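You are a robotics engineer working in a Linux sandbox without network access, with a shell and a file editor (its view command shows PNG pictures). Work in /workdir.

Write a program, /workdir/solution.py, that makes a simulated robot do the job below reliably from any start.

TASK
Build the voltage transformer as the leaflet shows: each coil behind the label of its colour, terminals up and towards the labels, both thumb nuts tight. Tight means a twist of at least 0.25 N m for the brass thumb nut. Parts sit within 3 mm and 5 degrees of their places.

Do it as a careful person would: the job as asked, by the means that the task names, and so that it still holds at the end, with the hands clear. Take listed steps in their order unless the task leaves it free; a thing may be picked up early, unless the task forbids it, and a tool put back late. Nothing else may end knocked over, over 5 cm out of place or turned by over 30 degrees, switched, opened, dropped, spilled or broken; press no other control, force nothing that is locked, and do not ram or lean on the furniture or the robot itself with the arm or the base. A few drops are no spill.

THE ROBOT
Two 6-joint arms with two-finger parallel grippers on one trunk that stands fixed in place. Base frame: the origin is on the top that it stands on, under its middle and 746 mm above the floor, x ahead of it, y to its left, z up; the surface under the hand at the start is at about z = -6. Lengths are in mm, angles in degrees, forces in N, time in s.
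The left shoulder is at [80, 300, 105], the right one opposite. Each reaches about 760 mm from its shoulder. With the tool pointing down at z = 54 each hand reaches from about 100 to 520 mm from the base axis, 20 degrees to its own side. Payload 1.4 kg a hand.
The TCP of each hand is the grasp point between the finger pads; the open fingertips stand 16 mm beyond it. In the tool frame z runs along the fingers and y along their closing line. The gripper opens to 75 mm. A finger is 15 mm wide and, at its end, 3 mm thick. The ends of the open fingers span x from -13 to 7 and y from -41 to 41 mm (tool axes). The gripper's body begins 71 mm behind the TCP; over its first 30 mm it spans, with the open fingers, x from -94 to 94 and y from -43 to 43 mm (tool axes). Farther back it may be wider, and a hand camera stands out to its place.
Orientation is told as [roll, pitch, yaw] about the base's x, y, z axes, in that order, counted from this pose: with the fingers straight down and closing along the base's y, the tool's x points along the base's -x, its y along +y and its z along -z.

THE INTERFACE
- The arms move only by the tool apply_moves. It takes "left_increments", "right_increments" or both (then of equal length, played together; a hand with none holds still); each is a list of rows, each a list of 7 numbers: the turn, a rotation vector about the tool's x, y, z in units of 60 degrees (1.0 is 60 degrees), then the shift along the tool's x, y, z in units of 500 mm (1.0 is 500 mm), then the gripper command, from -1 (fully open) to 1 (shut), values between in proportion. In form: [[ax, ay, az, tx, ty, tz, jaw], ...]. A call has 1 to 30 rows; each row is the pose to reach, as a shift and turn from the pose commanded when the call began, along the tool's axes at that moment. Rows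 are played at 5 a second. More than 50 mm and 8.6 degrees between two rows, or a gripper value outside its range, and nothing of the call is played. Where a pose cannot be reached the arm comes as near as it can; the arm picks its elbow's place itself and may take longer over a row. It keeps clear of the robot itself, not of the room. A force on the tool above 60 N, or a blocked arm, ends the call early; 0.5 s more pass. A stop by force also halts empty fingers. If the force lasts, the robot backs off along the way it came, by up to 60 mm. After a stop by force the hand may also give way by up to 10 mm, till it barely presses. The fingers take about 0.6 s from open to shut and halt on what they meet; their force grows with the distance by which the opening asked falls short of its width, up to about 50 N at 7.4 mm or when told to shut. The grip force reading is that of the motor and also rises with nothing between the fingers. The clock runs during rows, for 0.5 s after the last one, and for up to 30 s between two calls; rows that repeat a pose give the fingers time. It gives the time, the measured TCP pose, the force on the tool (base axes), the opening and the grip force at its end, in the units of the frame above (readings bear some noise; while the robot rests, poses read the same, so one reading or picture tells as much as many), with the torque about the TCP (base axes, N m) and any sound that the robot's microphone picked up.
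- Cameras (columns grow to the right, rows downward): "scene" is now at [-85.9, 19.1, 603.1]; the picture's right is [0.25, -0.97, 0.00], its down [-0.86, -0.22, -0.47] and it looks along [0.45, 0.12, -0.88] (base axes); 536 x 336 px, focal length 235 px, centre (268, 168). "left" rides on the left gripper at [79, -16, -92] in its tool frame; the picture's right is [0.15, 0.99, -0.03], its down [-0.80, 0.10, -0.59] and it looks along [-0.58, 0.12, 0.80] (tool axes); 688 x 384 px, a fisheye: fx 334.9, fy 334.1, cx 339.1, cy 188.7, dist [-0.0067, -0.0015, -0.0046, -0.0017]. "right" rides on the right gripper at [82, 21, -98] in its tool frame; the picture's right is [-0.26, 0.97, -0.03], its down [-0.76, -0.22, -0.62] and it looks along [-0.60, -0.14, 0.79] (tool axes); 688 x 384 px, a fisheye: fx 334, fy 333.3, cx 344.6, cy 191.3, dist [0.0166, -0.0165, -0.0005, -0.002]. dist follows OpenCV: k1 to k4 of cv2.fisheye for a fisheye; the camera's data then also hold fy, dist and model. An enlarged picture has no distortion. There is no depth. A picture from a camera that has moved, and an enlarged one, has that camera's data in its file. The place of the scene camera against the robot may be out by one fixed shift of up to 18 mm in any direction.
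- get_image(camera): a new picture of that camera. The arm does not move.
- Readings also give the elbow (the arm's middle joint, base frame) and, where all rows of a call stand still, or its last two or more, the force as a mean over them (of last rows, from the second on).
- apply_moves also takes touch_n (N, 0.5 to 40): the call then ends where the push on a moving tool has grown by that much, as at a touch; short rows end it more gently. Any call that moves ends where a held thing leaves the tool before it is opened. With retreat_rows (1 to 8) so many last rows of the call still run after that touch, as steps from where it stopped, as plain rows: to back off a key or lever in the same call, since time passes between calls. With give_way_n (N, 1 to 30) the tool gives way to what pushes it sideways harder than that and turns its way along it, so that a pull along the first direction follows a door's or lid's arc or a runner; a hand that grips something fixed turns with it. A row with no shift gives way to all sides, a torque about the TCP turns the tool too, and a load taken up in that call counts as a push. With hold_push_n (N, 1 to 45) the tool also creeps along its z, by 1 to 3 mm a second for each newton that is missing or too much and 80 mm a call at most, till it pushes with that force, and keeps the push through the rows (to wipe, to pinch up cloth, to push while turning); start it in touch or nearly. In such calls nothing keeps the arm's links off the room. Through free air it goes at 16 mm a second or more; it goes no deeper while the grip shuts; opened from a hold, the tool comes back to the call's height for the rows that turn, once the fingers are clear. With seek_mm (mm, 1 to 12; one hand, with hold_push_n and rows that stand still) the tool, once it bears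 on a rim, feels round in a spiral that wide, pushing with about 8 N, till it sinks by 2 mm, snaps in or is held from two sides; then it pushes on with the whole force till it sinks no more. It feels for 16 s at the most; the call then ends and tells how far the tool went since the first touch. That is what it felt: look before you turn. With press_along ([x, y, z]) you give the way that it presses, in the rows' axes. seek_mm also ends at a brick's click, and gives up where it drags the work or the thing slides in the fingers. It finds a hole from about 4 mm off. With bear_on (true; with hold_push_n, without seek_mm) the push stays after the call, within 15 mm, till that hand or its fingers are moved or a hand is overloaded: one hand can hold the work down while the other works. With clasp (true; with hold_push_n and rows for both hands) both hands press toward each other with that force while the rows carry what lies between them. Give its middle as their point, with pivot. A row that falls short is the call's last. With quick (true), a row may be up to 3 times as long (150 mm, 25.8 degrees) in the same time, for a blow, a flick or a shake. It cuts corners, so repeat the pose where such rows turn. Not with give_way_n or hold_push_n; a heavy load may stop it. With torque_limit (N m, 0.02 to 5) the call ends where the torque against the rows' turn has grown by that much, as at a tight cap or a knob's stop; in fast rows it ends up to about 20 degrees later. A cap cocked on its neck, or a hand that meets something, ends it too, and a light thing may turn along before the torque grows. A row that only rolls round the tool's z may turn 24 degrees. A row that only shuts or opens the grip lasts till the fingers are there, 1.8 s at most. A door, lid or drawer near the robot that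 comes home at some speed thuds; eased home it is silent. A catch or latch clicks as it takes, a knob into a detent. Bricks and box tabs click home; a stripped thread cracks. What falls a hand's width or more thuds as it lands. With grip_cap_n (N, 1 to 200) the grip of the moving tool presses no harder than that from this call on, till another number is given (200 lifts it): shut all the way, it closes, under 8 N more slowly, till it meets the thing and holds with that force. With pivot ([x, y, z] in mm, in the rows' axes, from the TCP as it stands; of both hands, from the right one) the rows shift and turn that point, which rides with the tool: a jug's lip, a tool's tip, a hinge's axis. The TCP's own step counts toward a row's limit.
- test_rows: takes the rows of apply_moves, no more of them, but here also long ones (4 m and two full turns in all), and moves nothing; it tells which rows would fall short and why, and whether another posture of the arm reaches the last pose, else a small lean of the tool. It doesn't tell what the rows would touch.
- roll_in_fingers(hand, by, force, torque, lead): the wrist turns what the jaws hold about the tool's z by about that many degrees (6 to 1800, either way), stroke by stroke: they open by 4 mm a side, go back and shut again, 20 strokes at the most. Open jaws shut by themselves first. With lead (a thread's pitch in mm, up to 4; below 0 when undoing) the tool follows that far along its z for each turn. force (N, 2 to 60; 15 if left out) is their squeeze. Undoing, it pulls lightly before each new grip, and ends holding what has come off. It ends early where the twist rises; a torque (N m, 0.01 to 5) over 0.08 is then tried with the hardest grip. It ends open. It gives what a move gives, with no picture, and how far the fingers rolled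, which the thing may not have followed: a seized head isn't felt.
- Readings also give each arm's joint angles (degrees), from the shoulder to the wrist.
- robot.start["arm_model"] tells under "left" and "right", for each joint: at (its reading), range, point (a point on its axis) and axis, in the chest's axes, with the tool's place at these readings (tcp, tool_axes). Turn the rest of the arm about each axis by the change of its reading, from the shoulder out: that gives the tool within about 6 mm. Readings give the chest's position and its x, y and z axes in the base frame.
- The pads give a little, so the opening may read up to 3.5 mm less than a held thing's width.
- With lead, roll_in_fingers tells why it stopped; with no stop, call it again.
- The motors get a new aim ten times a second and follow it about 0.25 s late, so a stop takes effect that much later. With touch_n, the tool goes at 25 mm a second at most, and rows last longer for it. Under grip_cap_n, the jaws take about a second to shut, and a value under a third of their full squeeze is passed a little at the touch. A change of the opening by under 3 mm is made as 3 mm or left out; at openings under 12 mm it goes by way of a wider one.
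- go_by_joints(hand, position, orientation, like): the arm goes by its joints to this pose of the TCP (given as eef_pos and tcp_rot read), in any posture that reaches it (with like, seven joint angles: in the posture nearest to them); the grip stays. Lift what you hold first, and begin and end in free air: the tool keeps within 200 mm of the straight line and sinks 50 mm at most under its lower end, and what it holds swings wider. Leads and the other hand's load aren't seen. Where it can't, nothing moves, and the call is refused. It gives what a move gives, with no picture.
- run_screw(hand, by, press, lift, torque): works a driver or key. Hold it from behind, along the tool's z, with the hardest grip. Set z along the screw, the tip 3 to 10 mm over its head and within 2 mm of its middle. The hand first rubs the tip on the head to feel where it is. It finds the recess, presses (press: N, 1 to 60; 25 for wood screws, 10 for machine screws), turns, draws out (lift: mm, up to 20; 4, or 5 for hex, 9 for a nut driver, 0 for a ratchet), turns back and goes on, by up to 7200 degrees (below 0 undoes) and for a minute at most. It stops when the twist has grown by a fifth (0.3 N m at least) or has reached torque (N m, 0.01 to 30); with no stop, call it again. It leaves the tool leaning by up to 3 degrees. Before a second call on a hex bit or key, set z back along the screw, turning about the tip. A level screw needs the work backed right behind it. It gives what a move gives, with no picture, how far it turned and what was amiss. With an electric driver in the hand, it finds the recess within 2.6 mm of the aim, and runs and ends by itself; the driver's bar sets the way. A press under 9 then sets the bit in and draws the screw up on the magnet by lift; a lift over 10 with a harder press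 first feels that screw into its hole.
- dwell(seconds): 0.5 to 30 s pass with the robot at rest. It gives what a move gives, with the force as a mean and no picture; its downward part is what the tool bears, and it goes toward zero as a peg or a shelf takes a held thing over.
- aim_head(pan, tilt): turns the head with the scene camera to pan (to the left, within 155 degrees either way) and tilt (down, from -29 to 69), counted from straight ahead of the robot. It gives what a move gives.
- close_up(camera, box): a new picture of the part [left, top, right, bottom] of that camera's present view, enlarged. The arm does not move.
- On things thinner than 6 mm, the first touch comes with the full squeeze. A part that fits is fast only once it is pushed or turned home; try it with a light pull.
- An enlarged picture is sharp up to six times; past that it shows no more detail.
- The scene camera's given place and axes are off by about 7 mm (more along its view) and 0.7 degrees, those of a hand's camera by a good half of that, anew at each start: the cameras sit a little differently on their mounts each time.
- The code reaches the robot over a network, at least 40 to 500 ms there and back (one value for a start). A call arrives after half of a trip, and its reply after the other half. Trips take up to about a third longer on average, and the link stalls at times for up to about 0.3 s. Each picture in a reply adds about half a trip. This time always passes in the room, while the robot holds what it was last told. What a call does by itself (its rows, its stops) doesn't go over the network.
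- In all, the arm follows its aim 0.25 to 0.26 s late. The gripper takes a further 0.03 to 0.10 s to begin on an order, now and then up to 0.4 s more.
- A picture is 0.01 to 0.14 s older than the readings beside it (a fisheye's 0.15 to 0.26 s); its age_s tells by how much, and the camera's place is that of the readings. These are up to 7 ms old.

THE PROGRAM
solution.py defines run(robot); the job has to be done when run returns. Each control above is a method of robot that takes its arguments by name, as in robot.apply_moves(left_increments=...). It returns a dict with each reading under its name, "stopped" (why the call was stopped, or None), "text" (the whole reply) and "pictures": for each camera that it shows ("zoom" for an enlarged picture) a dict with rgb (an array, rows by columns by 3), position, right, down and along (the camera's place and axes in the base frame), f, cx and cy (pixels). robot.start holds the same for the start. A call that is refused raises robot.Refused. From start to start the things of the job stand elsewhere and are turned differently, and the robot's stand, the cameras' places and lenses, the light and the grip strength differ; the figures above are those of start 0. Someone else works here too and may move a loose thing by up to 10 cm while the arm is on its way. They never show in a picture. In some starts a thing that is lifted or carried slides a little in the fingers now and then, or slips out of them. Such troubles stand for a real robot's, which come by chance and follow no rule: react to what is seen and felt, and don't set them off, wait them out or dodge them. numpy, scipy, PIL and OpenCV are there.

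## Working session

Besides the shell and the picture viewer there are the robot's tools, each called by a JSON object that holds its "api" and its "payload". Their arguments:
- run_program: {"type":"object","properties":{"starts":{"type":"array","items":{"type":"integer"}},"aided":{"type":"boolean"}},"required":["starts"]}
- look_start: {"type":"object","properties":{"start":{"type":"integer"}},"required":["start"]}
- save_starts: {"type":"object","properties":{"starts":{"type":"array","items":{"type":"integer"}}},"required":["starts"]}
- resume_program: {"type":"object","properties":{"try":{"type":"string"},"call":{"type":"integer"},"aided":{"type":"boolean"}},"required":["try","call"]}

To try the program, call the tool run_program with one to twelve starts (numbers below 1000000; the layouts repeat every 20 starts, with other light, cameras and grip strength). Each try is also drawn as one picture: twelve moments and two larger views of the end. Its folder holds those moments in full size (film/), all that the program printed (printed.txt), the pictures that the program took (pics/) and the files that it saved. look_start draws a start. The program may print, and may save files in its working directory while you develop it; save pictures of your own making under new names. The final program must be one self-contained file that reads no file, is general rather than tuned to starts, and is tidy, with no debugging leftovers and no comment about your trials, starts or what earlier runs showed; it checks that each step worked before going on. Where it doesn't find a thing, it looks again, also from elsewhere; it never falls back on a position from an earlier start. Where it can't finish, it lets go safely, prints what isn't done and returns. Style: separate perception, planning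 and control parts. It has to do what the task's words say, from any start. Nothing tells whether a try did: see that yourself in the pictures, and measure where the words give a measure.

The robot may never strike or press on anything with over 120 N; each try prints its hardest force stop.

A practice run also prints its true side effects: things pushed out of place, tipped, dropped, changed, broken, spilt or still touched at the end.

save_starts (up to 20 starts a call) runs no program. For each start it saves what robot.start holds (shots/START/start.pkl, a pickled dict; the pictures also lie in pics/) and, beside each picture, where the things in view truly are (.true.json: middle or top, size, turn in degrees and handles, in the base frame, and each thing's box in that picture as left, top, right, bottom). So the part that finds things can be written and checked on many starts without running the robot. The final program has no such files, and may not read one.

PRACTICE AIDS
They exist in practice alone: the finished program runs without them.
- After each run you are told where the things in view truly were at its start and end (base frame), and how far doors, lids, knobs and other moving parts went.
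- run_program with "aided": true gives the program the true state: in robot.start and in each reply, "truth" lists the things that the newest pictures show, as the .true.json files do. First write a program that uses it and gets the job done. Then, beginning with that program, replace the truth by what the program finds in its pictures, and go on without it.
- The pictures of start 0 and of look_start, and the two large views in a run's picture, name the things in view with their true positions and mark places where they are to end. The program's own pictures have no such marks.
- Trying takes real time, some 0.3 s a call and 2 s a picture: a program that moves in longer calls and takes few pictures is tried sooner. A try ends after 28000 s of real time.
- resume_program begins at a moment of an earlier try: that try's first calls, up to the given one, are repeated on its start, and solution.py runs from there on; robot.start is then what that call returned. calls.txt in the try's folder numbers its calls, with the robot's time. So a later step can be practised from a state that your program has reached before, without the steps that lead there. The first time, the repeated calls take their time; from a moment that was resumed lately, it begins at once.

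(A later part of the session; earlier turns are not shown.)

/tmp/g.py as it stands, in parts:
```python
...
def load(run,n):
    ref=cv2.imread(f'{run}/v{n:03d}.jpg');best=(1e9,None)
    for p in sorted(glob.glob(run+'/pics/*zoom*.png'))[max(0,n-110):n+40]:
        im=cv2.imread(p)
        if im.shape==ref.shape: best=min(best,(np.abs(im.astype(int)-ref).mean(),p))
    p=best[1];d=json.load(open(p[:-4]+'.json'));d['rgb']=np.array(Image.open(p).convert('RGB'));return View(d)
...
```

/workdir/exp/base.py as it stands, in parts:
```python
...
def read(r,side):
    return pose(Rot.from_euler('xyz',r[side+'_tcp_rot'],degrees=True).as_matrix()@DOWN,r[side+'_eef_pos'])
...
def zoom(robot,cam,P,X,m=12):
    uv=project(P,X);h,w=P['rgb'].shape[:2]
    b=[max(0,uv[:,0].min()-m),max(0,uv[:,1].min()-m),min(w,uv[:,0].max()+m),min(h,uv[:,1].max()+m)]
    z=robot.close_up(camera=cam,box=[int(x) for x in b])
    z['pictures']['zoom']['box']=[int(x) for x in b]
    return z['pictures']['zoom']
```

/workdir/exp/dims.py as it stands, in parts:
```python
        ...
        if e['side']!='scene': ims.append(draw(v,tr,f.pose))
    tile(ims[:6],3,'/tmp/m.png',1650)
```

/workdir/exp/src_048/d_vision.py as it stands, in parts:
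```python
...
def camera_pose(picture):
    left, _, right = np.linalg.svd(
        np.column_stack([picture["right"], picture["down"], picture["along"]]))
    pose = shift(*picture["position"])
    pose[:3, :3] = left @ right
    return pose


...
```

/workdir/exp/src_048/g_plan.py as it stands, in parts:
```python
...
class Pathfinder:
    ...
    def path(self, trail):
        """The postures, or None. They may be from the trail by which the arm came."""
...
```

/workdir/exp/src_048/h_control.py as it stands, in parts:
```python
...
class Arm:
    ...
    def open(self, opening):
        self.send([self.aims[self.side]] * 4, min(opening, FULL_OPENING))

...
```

View /workdir/runs/048_start12004/film.png

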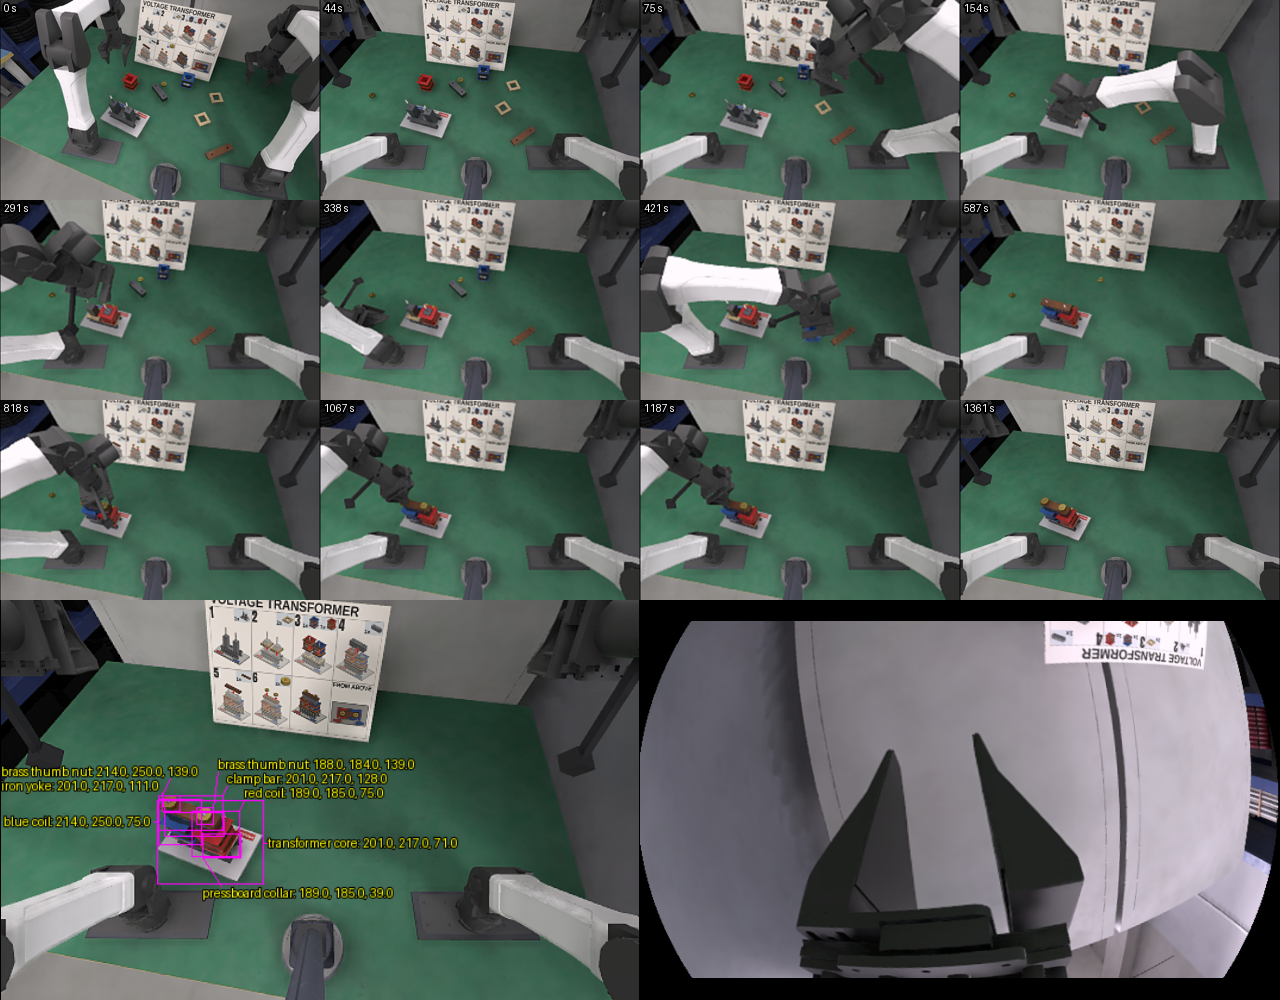

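```bash
cd /workdir && python3 - <<'E'
import glob,json,numpy as np,cv2
cores={10000:(281,62),11002:(405,-216),12004:(201,217),13007:(150,91),14012:(425,97),15013:(341,34),17016:(398,171),18017:(270,-308),19018:(298,217),20001:(179,-167),21008:(367,-202)}
ims=[]
for s,c in cores.items():
    best=None
    for j in sorted(glob.glob(f'runs/048_start{s}/pics/*zoom.json'),key=lambda p:int(p.split('/')[-1].split('_')[0])):
        d=json.load(open(j)); d=d.get('camera',d) if isinstance(d.get('camera'),dict) else d
        pos=np.array(d['position']); v=np.array([*c,60])-pos
        if pos[0]<0 and pos[2]>550:
            im=cv2.imread(j[:-4]+'png'); z=v@d['along']
            u=np.array([d['cx']+d['f']*(v@d['right'])/z,d['cy']+d['f']*(v@d['down'])/z]) if 'f' in d else None
            if z>0 and np.abs(u/im.shape[1::-1]-.5).max()<.25: best=(im,u,d['f']*125/z,j)
    im,u,r,j=best
    t=cv2.resize(cv2.getRectSubPix(im,(int(2*r),int(2*r)),tuple(map(float,u))),(380,380))
    cv2.putText(t,f"{s} {j.split('/')[-1][:-10]}",(5,20),0,.6,(0,255,255),2); ims.append(t)
ims.append(0*ims[0])
cv2.imwrite('/tmp/m.png',np.vstack([np.hstack(ims[k:k+4]) for k in (0,4,8)]))
E
```

```text
(no output)
```

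View /tmp/m.png

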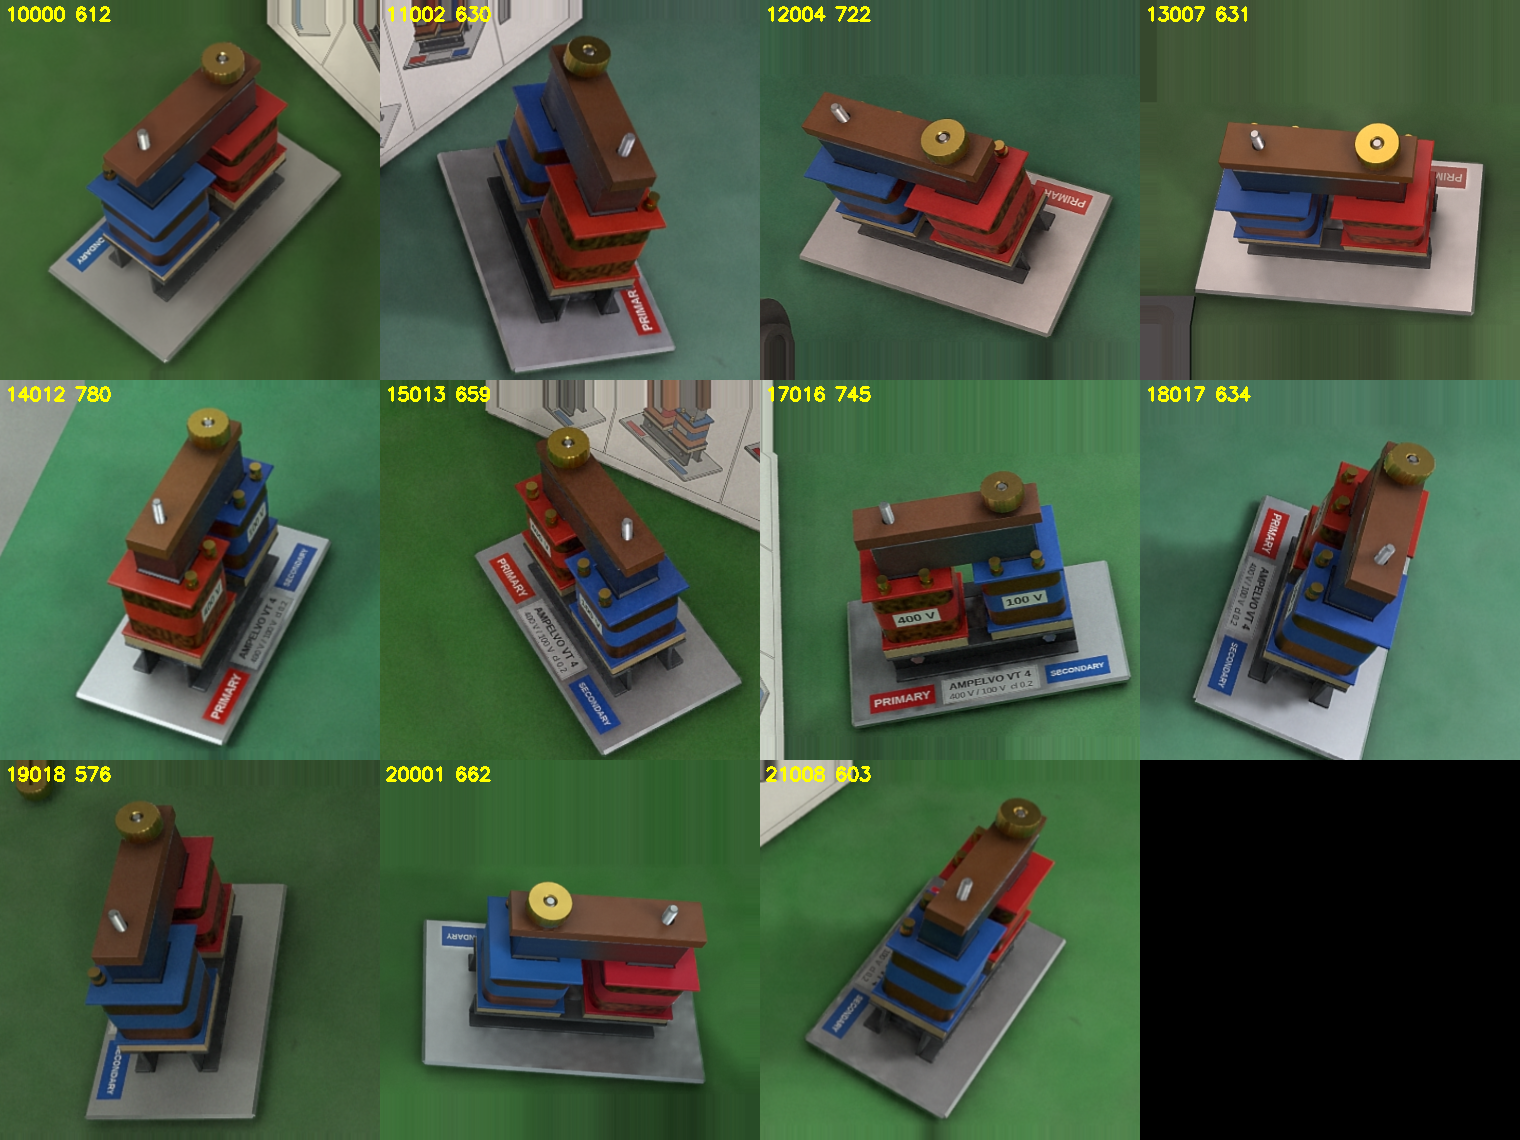

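{"api": "run_program", "payload": {"starts": [22003,23005,24006,25009,26010,27011,28014,29015,30019,31015], "aided": false}}

```text
start 22003: the program ran to its end; ended at 1120 s after 757 calls; force stops 0; side effects: none; picture: runs/049_start22003/film.png
truly, at the start (base frame, mm): transformer core middle [296.0, -214.0, 75.0], turned -49.0 degrees; pressboard collar middle [154.0, 54.0, 4.0], turned 117.0 degrees; red coil middle [534.0, -231.0, 31.0], turned 8.0 degrees; pressboard collar middle [253.0, -337.0, 4.0], turned -157.0 degrees; blue coil middle [240.0, -24.0, 31.0], turned -17.0 degrees; iron yoke middle [436.0, -131.0, 13.0], turned -9.0 degrees; clamp bar middle [427.0, -397.0, 4.0], turned 129.0 degrees; brass thumb nut middle [75.0, -87.0, 6.0], turned -101.0 degrees; brass thumb nut middle [585.0, -396.0, 6.0], turned 55.0 degrees; transformer leaflet middle [526.0, -7.0, 132.0], turned -39.0 degrees
truly, at the end (base frame, mm): transformer core middle [296.0, -214.0, 75.0], turned -49.0 degrees; pressboard collar middle [319.0, -240.0, 43.0], turned 41.0 degrees; red coil middle [273.0, -188.0, 79.0], turned -49.0 degrees; pressboard collar middle [273.0, -188.0, 43.0], turned -49.0 degrees; blue coil middle [319.0, -240.0, 79.0], turned -49.0 degrees; iron yoke middle [296.0, -214.0, 115.0], turned -48.0 degrees; clamp bar middle [295.0, -214.0, 132.0], turned 131.0 degrees; brass thumb nut middle [319.0, -240.0, 143.0], turned 101.0 degrees; brass thumb nut middle [273.0, -188.0, 143.0], turned 85.0 degrees
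A thumb nut is tight at about 0.53 N m.
A thumb nut is tight at about 0.53 N m.
The transformer is built.

start 23005: the program ran to its end; ended at 1241 s after 784 calls; force stops 0; side effects: none; picture: runs/049_start23005/film.png
truly, at the start (base frame, mm): transformer core middle [426.0, -184.0, 69.0], turned -33.0 degrees; pressboard collar middle [111.0, -134.0, -1.0], turned -74.0 degrees; red coil middle [571.0, -283.0, 25.0], turned 175.0 degrees; pressboard collar middle [256.0, -331.0, -1.0], turned -64.0 degrees; blue coil middle [308.0, -5.0, 25.0], turned -19.0 degrees; iron yoke middle [226.0, 70.0, 7.0], turned 60.0 degrees; clamp bar middle [505.0, -400.0, -1.0], turned 19.0 degrees; brass thumb nut middle [119.0, 72.0, 1.0], turned 178.0 degrees; brass thumb nut middle [776.0, -347.0, 1.0], turned 61.0 degrees; transformer leaflet middle [563.0, 6.0, 127.0], turned -32.0 degrees
truly, at the end (base frame, mm): transformer core middle [424.0, -184.0, 69.0], turned -34.0 degrees; pressboard collar middle [395.0, -164.0, 38.0], turned 56.0 degrees; red coil middle [396.0, -164.0, 73.0], turned -34.0 degrees; pressboard collar middle [454.0, -203.0, 38.0], turned 57.0 degrees; blue coil middle [454.0, -203.0, 73.0], turned -34.0 degrees; iron yoke middle [425.0, -183.0, 109.0], turned -34.0 degrees; clamp bar middle [425.0, -184.0, 127.0], turned -34.0 degrees; brass thumb nut middle [454.0, -203.0, 138.0], turned 64.0 degrees; brass thumb nut middle [395.0, -164.0, 138.0], turned 65.0 degrees
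Setback in fitting the blue coil: the blue coil isn't where it was
A thumb nut is tight at about 0.53 N m.
A thumb nut is tight at about 0.50 N m.
The transformer is built.

start 24006: the program ran to its end; ended at 1052 s after 673 calls; force stops 0; side effects: none; picture: runs/049_start24006/film.png
truly, at the start (base frame, mm): transformer core middle [215.0, 43.0, 70.0], turned 2.0 degrees; pressboard collar middle [170.0, 185.0, 0.0], turned 156.0 degrees; red coil middle [320.0, 159.0, 26.0], turned -118.0 degrees; pressboard collar middle [391.0, 38.0, 0.0], turned -158.0 degrees; blue coil middle [329.0, -185.0, 26.0], turned -91.0 degrees; iron yoke middle [418.0, 290.0, 8.0], turned 67.0 degrees; clamp bar middle [223.0, -265.0, 0.0], turned 122.0 degrees; brass thumb nut middle [222.0, 271.0, 2.0], turned 139.0 degrees; brass thumb nut middle [292.0, -375.0, 2.0], turned -21.0 degrees; transformer leaflet middle [607.0, 103.0, 128.0], turned -90.0 degrees
truly, at the end (base frame, mm): transformer core middle [215.0, 47.0, 70.0], turned 0.0 degrees; pressboard collar middle [180.0, 47.0, 39.0], turned -179.0 degrees; red coil middle [181.0, 47.0, 74.0], turned 1.0 degrees; pressboard collar middle [250.0, 47.0, 39.0], turned -179.0 degrees; blue coil middle [250.0, 48.0, 74.0], turned 0.0 degrees; iron yoke middle [216.0, 46.0, 110.0], turned 0.0 degrees; clamp bar middle [216.0, 46.0, 128.0], turned -179.0 degrees; brass thumb nut middle [250.0, 47.0, 139.0], turned 7.0 degrees; brass thumb nut middle [180.0, 46.0, 139.0], turned 17.0 degrees
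A thumb nut is tight at about 0.60 N m.
A thumb nut is tight at about 0.54 N m.
The transformer is built.

start 25009: the program ran to its end; ended at 1189 s after 727 calls; force stops 0; side effects: none; picture: runs/049_start25009/film.png
truly, at the start (base frame, mm): transformer core middle [385.0, -202.0, 71.0], turned -39.0 degrees; pressboard collar middle [454.0, -112.0, 0.0], turned 91.0 degrees; red coil middle [174.0, -83.0, 27.0], turned 8.0 degrees; pressboard collar middle [282.0, -447.0, 0.0], turned -103.0 degrees; blue coil middle [491.0, -319.0, 27.0], turned -11.0 degrees; iron yoke middle [227.0, -278.0, 9.0], turned 12.0 degrees; clamp bar middle [686.0, -213.0, 0.0], turned -134.0 degrees; brass thumb nut middle [247.0, 51.0, 2.0], turned -40.0 degrees; brass thumb nut middle [579.0, -155.0, 2.0], turned 8.0 degrees; transformer leaflet middle [530.0, 54.0, 128.0], turned -39.0 degrees
truly, at the end (base frame, mm): transformer core middle [385.0, -202.0, 71.0], turned -39.0 degrees; pressboard collar middle [412.0, -224.0, 39.0], turned 141.0 degrees; red coil middle [358.0, -180.0, 75.0], turned -39.0 degrees; pressboard collar middle [358.0, -180.0, 39.0], turned 141.0 degrees; blue coil middle [412.0, -224.0, 75.0], turned -39.0 degrees; iron yoke middle [386.0, -202.0, 111.0], turned 141.0 degrees; clamp bar middle [385.0, -202.0, 128.0], turned 141.0 degrees; brass thumb nut middle [358.0, -180.0, 139.0], turned -132.0 degrees; brass thumb nut middle [412.0, -224.0, 139.0], turned -18.0 degrees
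Setback in fitting the collar: the collar isn't where it was
A thumb nut is tight at about 0.48 N m.
A thumb nut is tight at about 0.50 N m.
The transformer is built.

start 26010: the program ran to its end; ended at 1093 s after 708 calls; force stops 0; side effects: none; picture: runs/049_start26010/film.png
truly, at the start (base frame, mm): transformer core middle [285.0, -348.0, 71.0], turned -57.0 degrees; pressboard collar middle [197.0, 86.0, 0.0], turned 91.0 degrees; red coil middle [539.0, -296.0, 27.0], turned 131.0 degrees; pressboard collar middle [478.0, -235.0, 0.0], turned 145.0 degrees; blue coil middle [398.0, -169.0, 27.0], turned 99.0 degrees; iron yoke middle [191.0, -114.0, 9.0], turned -58.0 degrees; clamp bar middle [487.0, -469.0, 0.0], turned 27.0 degrees; brass thumb nut middle [261.0, 23.0, 2.0], turned -82.0 degrees; brass thumb nut middle [695.0, -355.0, 2.0], turned -1.0 degrees; transformer leaflet middle [605.0, -6.0, 128.0], turned -47.0 degrees
truly, at the end (base frame, mm): transformer core middle [285.0, -348.0, 71.0], turned -57.0 degrees; pressboard collar middle [266.0, -319.0, 39.0], turned 34.0 degrees; red coil middle [266.0, -319.0, 75.0], turned -57.0 degrees; pressboard collar middle [304.0, -377.0, 39.0], turned 122.0 degrees; blue coil middle [304.0, -378.0, 75.0], turned -57.0 degrees; iron yoke middle [285.0, -348.0, 111.0], turned 123.0 degrees; clamp bar middle [284.0, -348.0, 128.0], turned -57.0 degrees; brass thumb nut middle [266.0, -318.0, 139.0], turned -176.0 degrees; brass thumb nut middle [303.0, -377.0, 139.0], turned -78.0 degrees
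A thumb nut is tight at about 0.53 N m.
A thumb nut is tight at about 0.51 N m.
The transformer is built.

start 27011: the program ran to its end; ended at 1395 s after 752 calls; force stops 0; side effects: none; picture: runs/049_start27011/film.png
truly, at the start (base frame, mm): transformer core middle [204.0, 51.0, 65.0], turned 87.0 degrees; pressboard collar middle [454.0, 409.0, -5.0], turned -152.0 degrees; red coil middle [336.0, 148.0, 21.0], turned 51.0 degrees; pressboard collar middle [153.0, -134.0, -5.0], turned -65.0 degrees; blue coil middle [371.0, -184.0, 21.0], turned -138.0 degrees; iron yoke middle [465.0, 133.0, 3.0], turned 60.0 degrees; clamp bar middle [229.0, -395.0, -5.0], turned 147.0 degrees; brass thumb nut middle [303.0, 284.0, -3.0], turned -5.0 degrees; brass thumb nut middle [371.0, -254.0, -3.0], turned -30.0 degrees; transformer leaflet middle [602.0, -15.0, 123.0], turned -94.0 degrees
truly, at the end (base frame, mm): transformer core middle [204.0, 51.0, 65.0], turned 87.0 degrees; pressboard collar middle [202.0, 16.0, 34.0], turned -92.0 degrees; red coil middle [203.0, 16.0, 69.0], turned 87.0 degrees; pressboard collar middle [206.0, 86.0, 34.0], turned 87.0 degrees; blue coil middle [206.0, 86.0, 69.0], turned 86.0 degrees; iron yoke middle [204.0, 51.0, 105.0], turned -93.0 degrees; clamp bar middle [205.0, 50.0, 123.0], turned -93.0 degrees; brass thumb nut middle [206.0, 86.0, 134.0], turned -47.0 degrees; brass thumb nut middle [202.0, 16.0, 134.0], turned -7.0 degrees
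A thumb nut is tight at about 0.53 N m.
A thumb nut is tight at about 0.58 N m.
The transformer is built.

start 28014: the program ran to its end; ended at 1153 s after 762 calls; force stops 0; side effects: none; picture: runs/049_start28014/film.png
truly, at the start (base frame, mm): transformer core middle [381.0, 43.0, 70.0], turned -154.0 degrees; pressboard collar middle [564.0, 173.0, 0.0], turned 26.0 degrees; red coil middle [175.0, 51.0, 26.0], turned -112.0 degrees; pressboard collar middle [245.0, -69.0, 0.0], turned -20.0 degrees; blue coil middle [454.0, 296.0, 26.0], turned -5.0 degrees; iron yoke middle [201.0, 271.0, 8.0], turned -61.0 degrees; clamp bar middle [86.0, -163.0, 0.0], turned -35.0 degrees; brass thumb nut middle [608.0, 405.0, 2.0], turned 13.0 degrees; brass thumb nut middle [94.0, -54.0, 2.0], turned -68.0 degrees; transformer leaflet middle [538.0, -83.0, 128.0], turned -132.0 degrees
truly, at the end (base frame, mm): transformer core middle [381.0, 43.0, 70.0], turned -154.0 degrees; pressboard collar middle [413.0, 57.0, 39.0], turned -64.0 degrees; red coil middle [413.0, 59.0, 74.0], turned -154.0 degrees; blue coil middle [350.0, 27.0, 74.0], turned -154.0 degrees; iron yoke middle [381.0, 44.0, 110.0], turned -154.0 degrees; clamp bar middle [381.0, 43.0, 127.0], turned -154.0 degrees; brass thumb nut middle [350.0, 27.0, 138.0], turned -75.0 degrees; brass thumb nut middle [413.0, 58.0, 138.0], turned 174.0 degrees; transformer leaflet middle [538.0, -83.0, 128.0], turned -132.0 degrees
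Setback in fitting the collar: the collar isn't where it was
A thumb nut is tight at about 0.50 N m.
A thumb nut is tight at about 0.55 N m.
The transformer is built.

start 29015: the simulator could not run this start; take another

start 30019: the program ran to its end; ended at 1146 s after 757 calls; force stops 0; side effects: none; picture: runs/049_start30019/film.png
truly, at the start (base frame, mm): transformer core middle [210.0, 196.0, 65.0], turned -139.0 degrees; pressboard collar middle [461.0, 414.0, -5.0], turned -165.0 degrees; red coil middle [433.0, 105.0, 21.0], turned 180.0 degrees; pressboard collar middle [303.0, 28.0, -5.0], turned 148.0 degrees; blue coil middle [520.0, 240.0, 21.0], turned -152.0 degrees; iron yoke middle [354.0, 433.0, 3.0], turned -47.0 degrees; clamp bar middle [461.0, -3.0, -5.0], turned 6.0 degrees; brass thumb nut middle [581.0, 440.0, -3.0], turned 170.0 degrees; brass thumb nut middle [224.0, -134.0, -3.0], turned -25.0 degrees; transformer leaflet middle [652.0, 106.0, 123.0], turned -100.0 degrees
truly, at the end (base frame, mm): transformer core middle [210.0, 196.0, 65.0], turned -139.0 degrees; pressboard collar middle [236.0, 218.0, 34.0], turned 131.0 degrees; red coil middle [236.0, 219.0, 69.0], turned -139.0 degrees; pressboard collar middle [184.0, 173.0, 34.0], turned 131.0 degrees; blue coil middle [183.0, 173.0, 69.0], turned -139.0 degrees; iron yoke middle [211.0, 196.0, 105.0], turned -139.0 degrees; clamp bar middle [211.0, 196.0, 123.0], turned 41.0 degrees; brass thumb nut middle [184.0, 173.0, 134.0], turned 69.0 degrees; brass thumb nut middle [236.0, 219.0, 134.0], turned -5.0 degrees
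Setback in fitting the red coil: the red coil isn't where it was
Setback in fitting the yoke: the yoke slipped out of the fingers
A thumb nut is tight at about 0.50 N m.
A thumb nut is tight at about 0.51 N m.
The transformer is built.

start 31015: the simulator could not run this start; take another
```

```bash
cd /workdir && md5sum solution.py exp/solution_048.py && wc -l solution.py && python3 -m py_compile solution.py && ls -d runs/049_* && ls runs/049_start22003 runs/049_start22003/film && ls runs/049_start22003/pics | tail -12 && grep -nE "open\(|pickle|truth|imwrite|\.save\(" solution.py | head
```

```text
54d6e5a40369fc15530ab65280d1f67f  solution.py
54d6e5a40369fc15530ab65280d1f67f  exp/solution_048.py
2534 solution.py
runs/049_start22003
runs/049_start23005
runs/049_start24006
runs/049_start25009
runs/049_start26010
runs/049_start27011
runs/049_start28014
runs/049_start30019
runs/049_start22003:
calls.txt
film
film.png
pics
printed.txt
solution.py

runs/049_start22003/film:
00_0s.png
01_24s.png
02_58s.png
03_112s.png
04_165s.png
05_264s.png
06_370s.png
07_550s.png
08_649s.png
09_810s.png
10_952s.png
11_1120s.png
761_zoom.json
761_zoom.png
766_zoom.json
766_zoom.png
771_zoom.json
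771_zoom.png
777_zoom.json
777_zoom.png
782_zoom.json
782_zoom.png
787_zoom.json
787_zoom.png
1999:    def open(self, opening):
2011:            self.open(opening)
2066:            self.arm.open(STROKE_OPENING)
2290:            arm.open(hold.grip.width + APPROACH_SLACK)
2325:                arm.open(opening)
2403:            arm.open(hold.grip.width + RELEASE_SLACK)
```

```bash
cd /workdir && cat > /tmp/m49.py <<'E'
import json,glob,os,numpy as np
from PIL import Image, ImageDraw
cores={22003:(296,-214),23005:(424,-184),24006:(215,47),25009:(385,-202),26010:(285,-348),27011:(204,51),28014:(381,43),30019:(210,196)}
for s,c in cores.items():
    d=f'runs/049_start{s}'
    print(s, Image.open(d+'/film.png').size)
    fs=sorted(glob.glob(d+'/pics/*.json'),key=lambda f:int(os.path.basename(f).split('_')[0]))
    j=json.load(open(fs[-1])); 
    print({k:j[k] for k in j})
    print(open(d+'/printed.txt').read()[-700:])
E
python3 /tmp/m49.py
```

```text
22003 (1280, 1000)
{'position': [273.9, -283.3, 234.3], 'right': [-0.9966, -0.0042, -0.082], 'down': [-0.0705, 0.5542, 0.8294], 'along': [0.0419, 0.8324, -0.5526], 'f': 578.5, 'cx': 418.0, 'cy': 543.7, 'age_s': 0.234}
A thumb nut is tight at about 0.53 N m.
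A thumb nut is tight at about 0.53 N m.
The transformer is built.

23005 (1280, 1000)
{'position': [378.1, -287.2, 190.9], 'right': [-0.9702, 0.2392, 0.038], 'down': [0.098, 0.244, 0.9648], 'along': [0.2215, 0.9399, -0.2601], 'f': 506.5, 'cx': 484.0, 'cy': 554.8, 'age_s': 0.155}
Setback in fitting the blue coil: the blue coil isn't where it was
A thumb nut is tight at about 0.53 N m.
A thumb nut is tight at about 0.50 N m.
The transformer is built.

24006 (1280, 1000)
{'position': [82.9, 17.9, 218.5], 'right': [-0.3114, 0.9371, -0.1577], 'down': [0.4399, 0.2893, 0.8502], 'along': [0.8423, 0.1954, -0.5023], 'f': 657.0, 'cx': 209.3, 'cy': 515.6, 'age_s': 0.19}
A thumb nut is tight at about 0.60 N m.
A thumb nut is tight at about 0.54 N m.
The transformer is built.

25009 (1280, 1000)
{'position': [345.4, -294.2, 203.3], 'right': [-0.9893, 0.1361, 0.053], 'down': [0.0985, 0.3538, 0.9301], 'along': [0.1078, 0.9253, -0.3634], 'f': 446.8, 'cx': 516.8, 'cy': 549.0, 'age_s': 0.174}
Setback in fitting the collar: the collar isn't where it was
A thumb nut is tight at about 0.48 N m.
A thumb nut is tight at about 0.50 N m.
The transformer is built.

26010 (1280, 1000)
{'position': [196.8, -401.5, 218.0], 'right': [-0.6742, 0.7328, 0.0922], 'down': [0.4969, 0.3577, 0.7907], 'along': [0.5464, 0.5789, -0.6053], 'f': 510.4, 'cx': 510.2, 'cy': 504.4, 'age_s': 0.235}
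A thumb nut is tight at about 0.53 N m.
A thumb nut is tight at about 0.51 N m.
The transformer is built.

27011 (1280, 1000)
{'position': [112.6, 44.3, 230.4], 'right': [-0.5054, 0.8629, -0.0008], 'down': [0.5075, 0.2979, 0.8086], 'along': [0.6979, 0.4082, -0.5885], 'f': 485.0, 'cx': 526.8, 'cy': 533.1, 'age_s': 0.239}
A thumb nut is tight at about 0.53 N m.
A thumb nut is tight at about 0.58 N m.
The transformer is built.

28014 (1280, 1000)
{'position': [255.6, -31.6, 180.1], 'right': [-0.6519, 0.7542, -0.078], 'down': [0.1579, 0.2356, 0.959], 'along': [0.7417, 0.6129, -0.2727], 'f': 889.6, 'cx': 365.1, 'cy': 580.1, 'age_s': 0.188}
Setback in fitting the collar: the collar isn't where it was
A thumb nut is tight at about 0.50 N m.
A thumb nut is tight at about 0.55 N m.
The transformer is built.

30019 (1280, 1000)
{'position': [92.1, 122.4, 227.7], 'right': [-0.4295, 0.9024, -0.0355], 'down': [0.5009, 0.2708, 0.822], 'along': [0.7515, 0.3352, -0.5683], 'f': 754.9, 'cx': 331.0, 'cy': 512.8, 'age_s': 0.231}
Setback in fitting the red coil: the red coil isn't where it was
Setback in fitting the yoke: the yoke slipped out of the fingers
A thumb nut is tight at about 0.50 N m.
A thumb nut is tight at about 0.51 N m.
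The transformer is built.
```

View /workdir/runs/049_start28014/film.png

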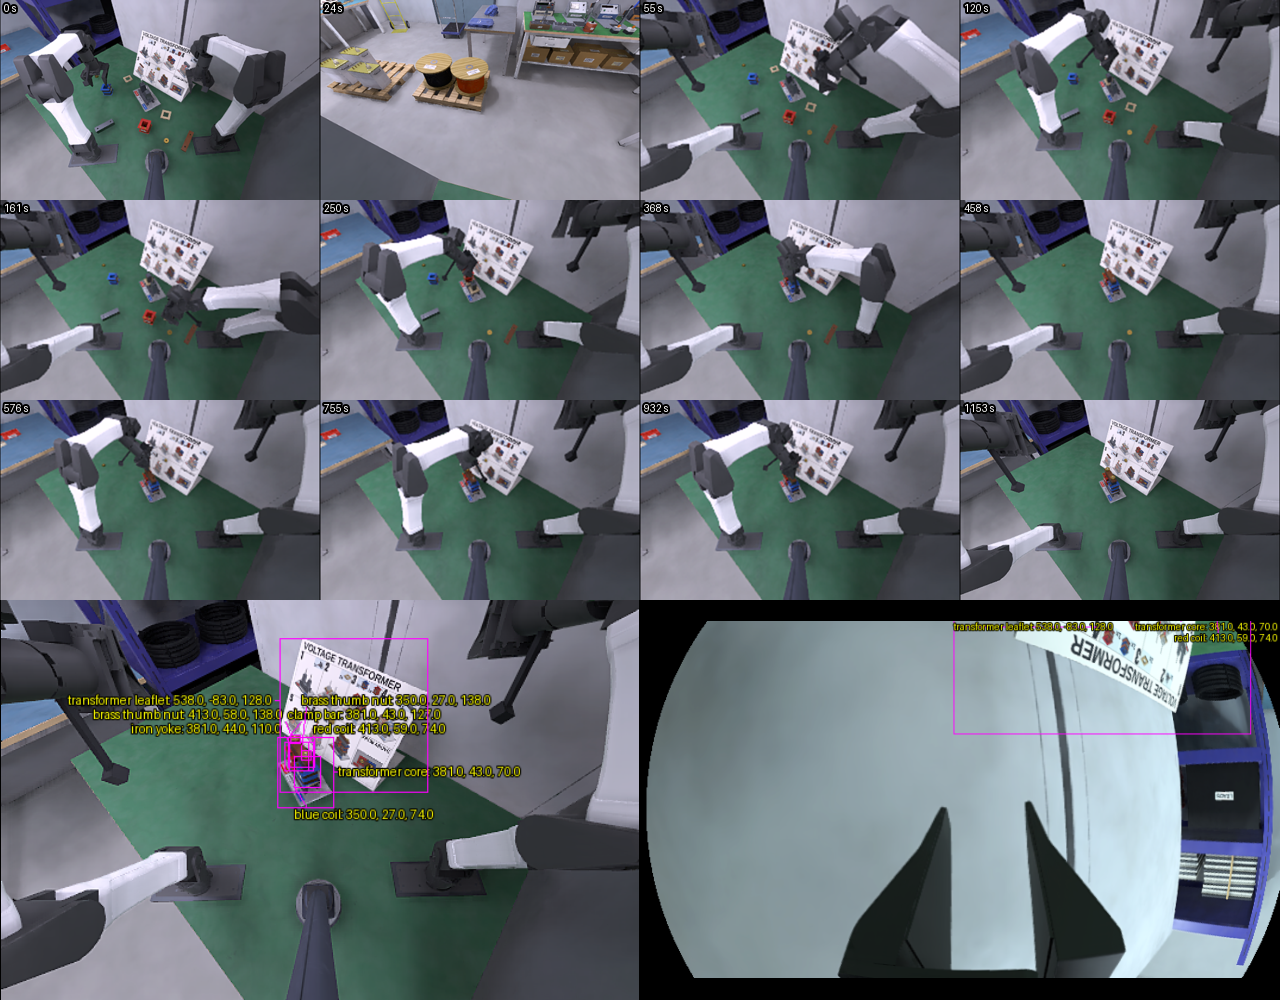

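```bash
cd /workdir && cat > /tmp/m49.py <<'E'
import json,glob,os,numpy as np
from PIL import Image, ImageDraw
cores={22003:(296,-214),23005:(424,-184),24006:(215,47),25009:(385,-202),26010:(285,-348),27011:(204,51),28014:(381,43),30019:(210,196)}
W=440
M=Image.new('RGB',(4*W,2*W))
for i,(s,c) in enumerate(cores.items()):
    d=f'runs/049_start{s}'
    fs=sorted(glob.glob(d+'/pics/*zoom.json'),key=lambda f:int(os.path.basename(f).split('_')[0]))
    best=None
    for f in fs:
        j=json.load(open(f))
        p=np.array(j['position'])
        if p[2]<520 or np.hypot(p[0],p[1])>200: continue
        v=np.array([c[0],c[1],55])-p
        z=v@j['along']
        if z<=0: continue
        u=j['cx']+j['f']*(v@j['right'])/z; w=j['cy']+j['f']*(v@j['down'])/z
        im=Image.open(f.replace('.json','.png'))
        r=j['f']*105/z
        if 0.5*r<u<im.size[0]-0.5*r and 0.5*r<w<im.size[1]-0.5*r: best=(f,u,w,r)
    f,u,w,r=best
    im=Image.open(f.replace('.json','.png')).convert('RGB').crop((int(u-r),int(w-r),int(u+r),int(w+r))).resize((W,W),Image.LANCZOS)
    ImageDraw.Draw(im).text((4,4),f'{s} {os.path.basename(f)}',fill=(255,255,0))
    M.paste(im,((i%4)*W,(i//4)*W))
    print(s,f,round(r))
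M.save('/workdir/exp/end049.png')
E
python3 /tmp/m49.py
```

```text
22003 runs/049_start22003/pics/660_zoom.json 158
23005 runs/049_start23005/pics/661_zoom.json 146
24006 runs/049_start24006/pics/576_zoom.json 157
25009 runs/049_start25009/pics/622_zoom.json 146
26010 runs/049_start26010/pics/594_zoom.json 167
27011 runs/049_start27011/pics/630_zoom.json 233
28014 runs/049_start28014/pics/656_zoom.json 152
30019 runs/049_start30019/pics/642_zoom.json 156
```

View /workdir/exp/end049.png

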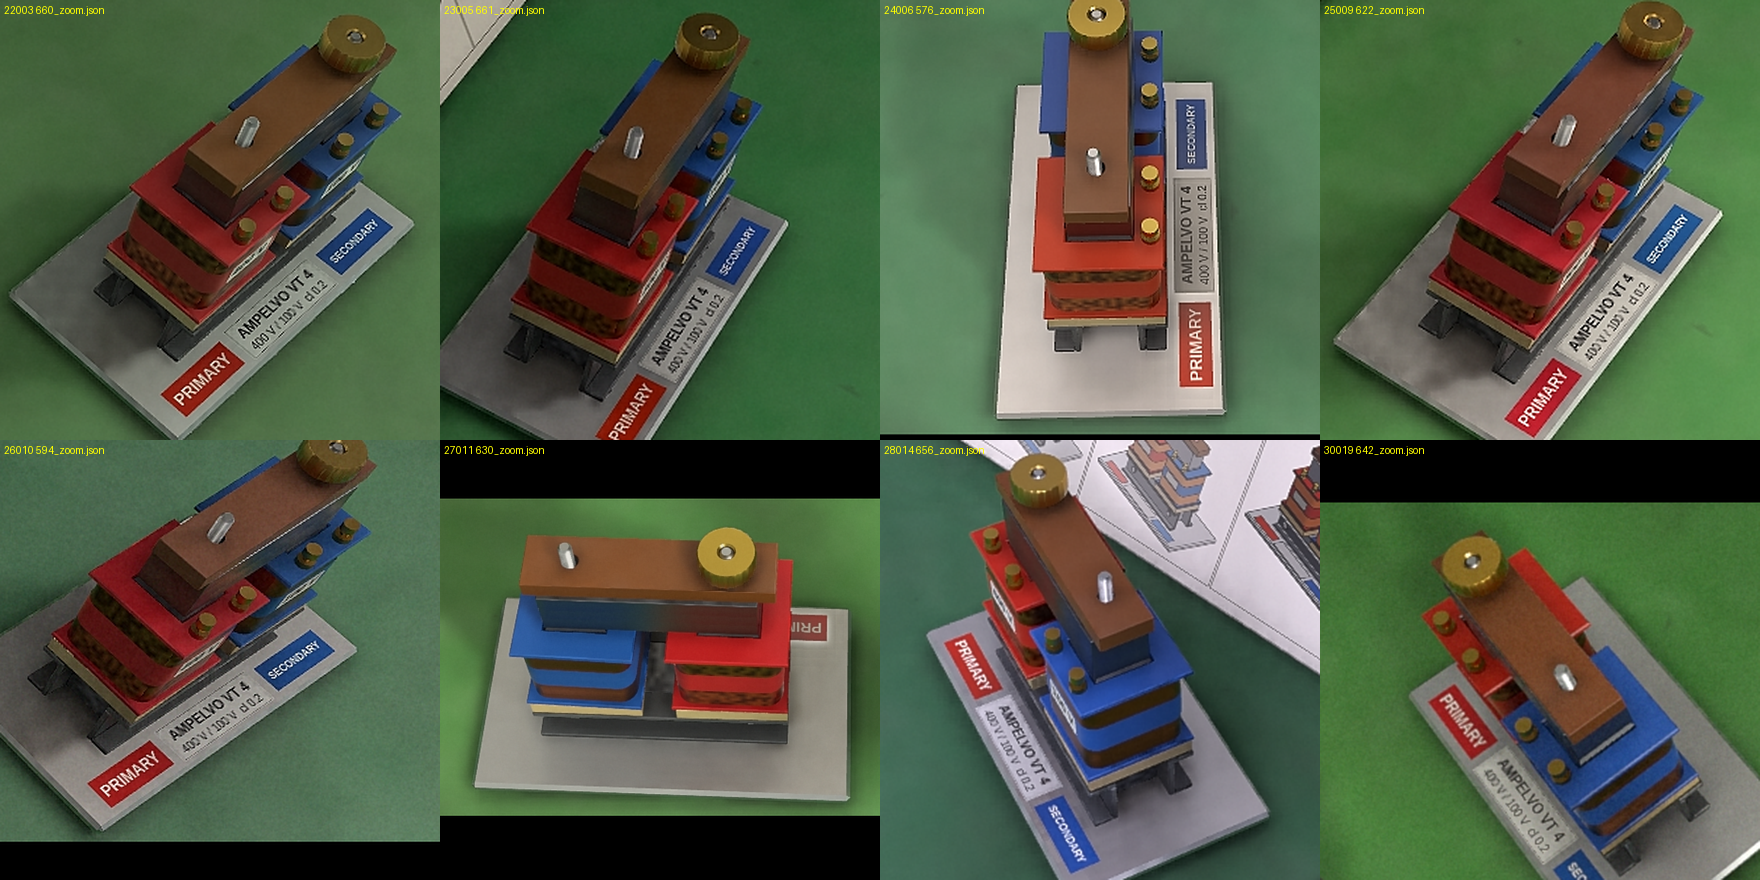

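```bash
cd /workdir && cat > /tmp/m49b.py <<'E'
import json,glob,os,numpy as np
from PIL import Image, ImageDraw
s,c=27011,(204,51)
d=f'runs/049_start{s}'
fs=sorted(glob.glob(d+'/pics/*zoom.json'),key=lambda f:int(os.path.basename(f).split('_')[0]))
L=[]
for f in fs:
    j=json.load(open(f)); p=np.array(j['position'])
    if p[2]<520 or np.hypot(p[0],p[1])>200: continue
    v=np.array([c[0],c[1],55])-p; z=v@j['along']
    if z<=0: continue
    u=j['cx']+j['f']*(v@j['right'])/z; w=j['cy']+j['f']*(v@j['down'])/z
    im=Image.open(f.replace('.json','.png')); r=j['f']*105/z
    if 0.5*r<u<im.size[0]-0.5*r and 0.5*r<w<im.size[1]-0.5*r: L.append((f,u,w,r))
print(len(L))
idx=np.unique(np.linspace(0,len(L)-1,12).astype(int))
W=380
M=Image.new('RGB',(4*W,3*W))
for i,k in enumerate(idx):
    f,u,w,r=L[k]
    im=Image.open(f.replace('.json','.png')).convert('RGB').crop((int(u-r),int(w-r),int(u+r),int(w+r))).resize((W,W),Image.LANCZOS)
    ImageDraw.Draw(im).text((4,4),os.path.basename(f),fill=(255,255,0))
    M.paste(im,((i%4)*W,(i//4)*W))
M.save('/workdir/exp/end049_27011.png')
E
python3 /tmp/m49b.py
```

```text
11
```

View /workdir/exp/end049_27011.png

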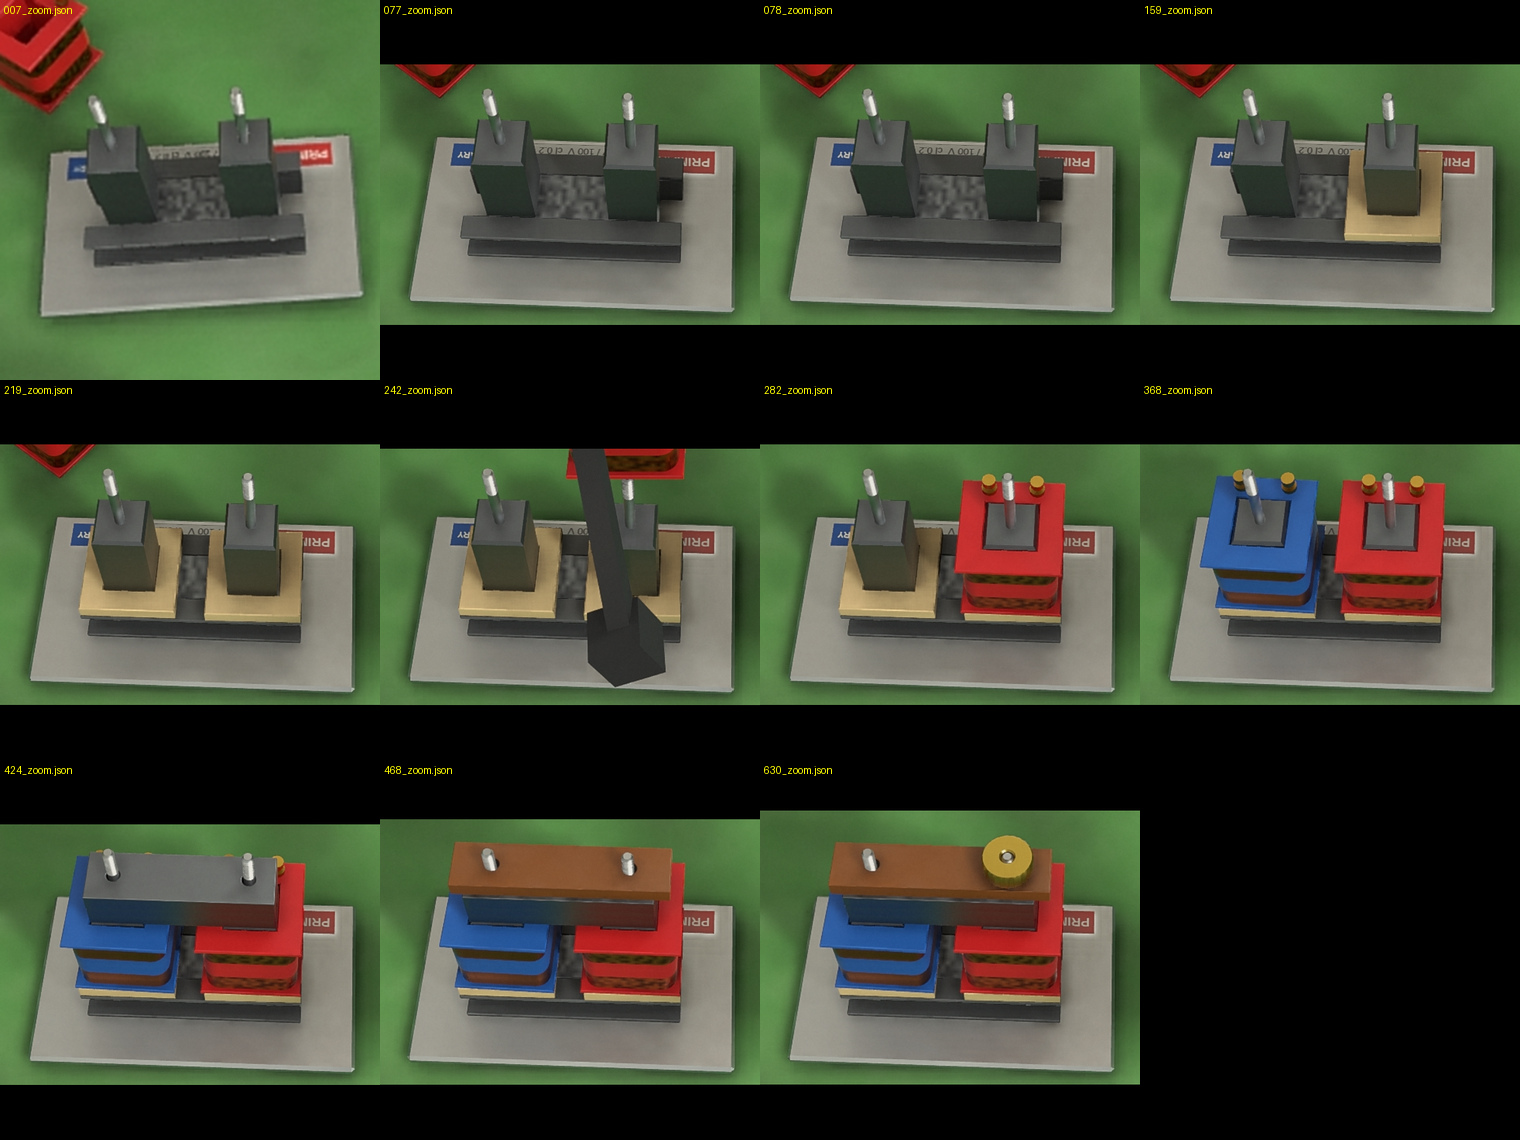

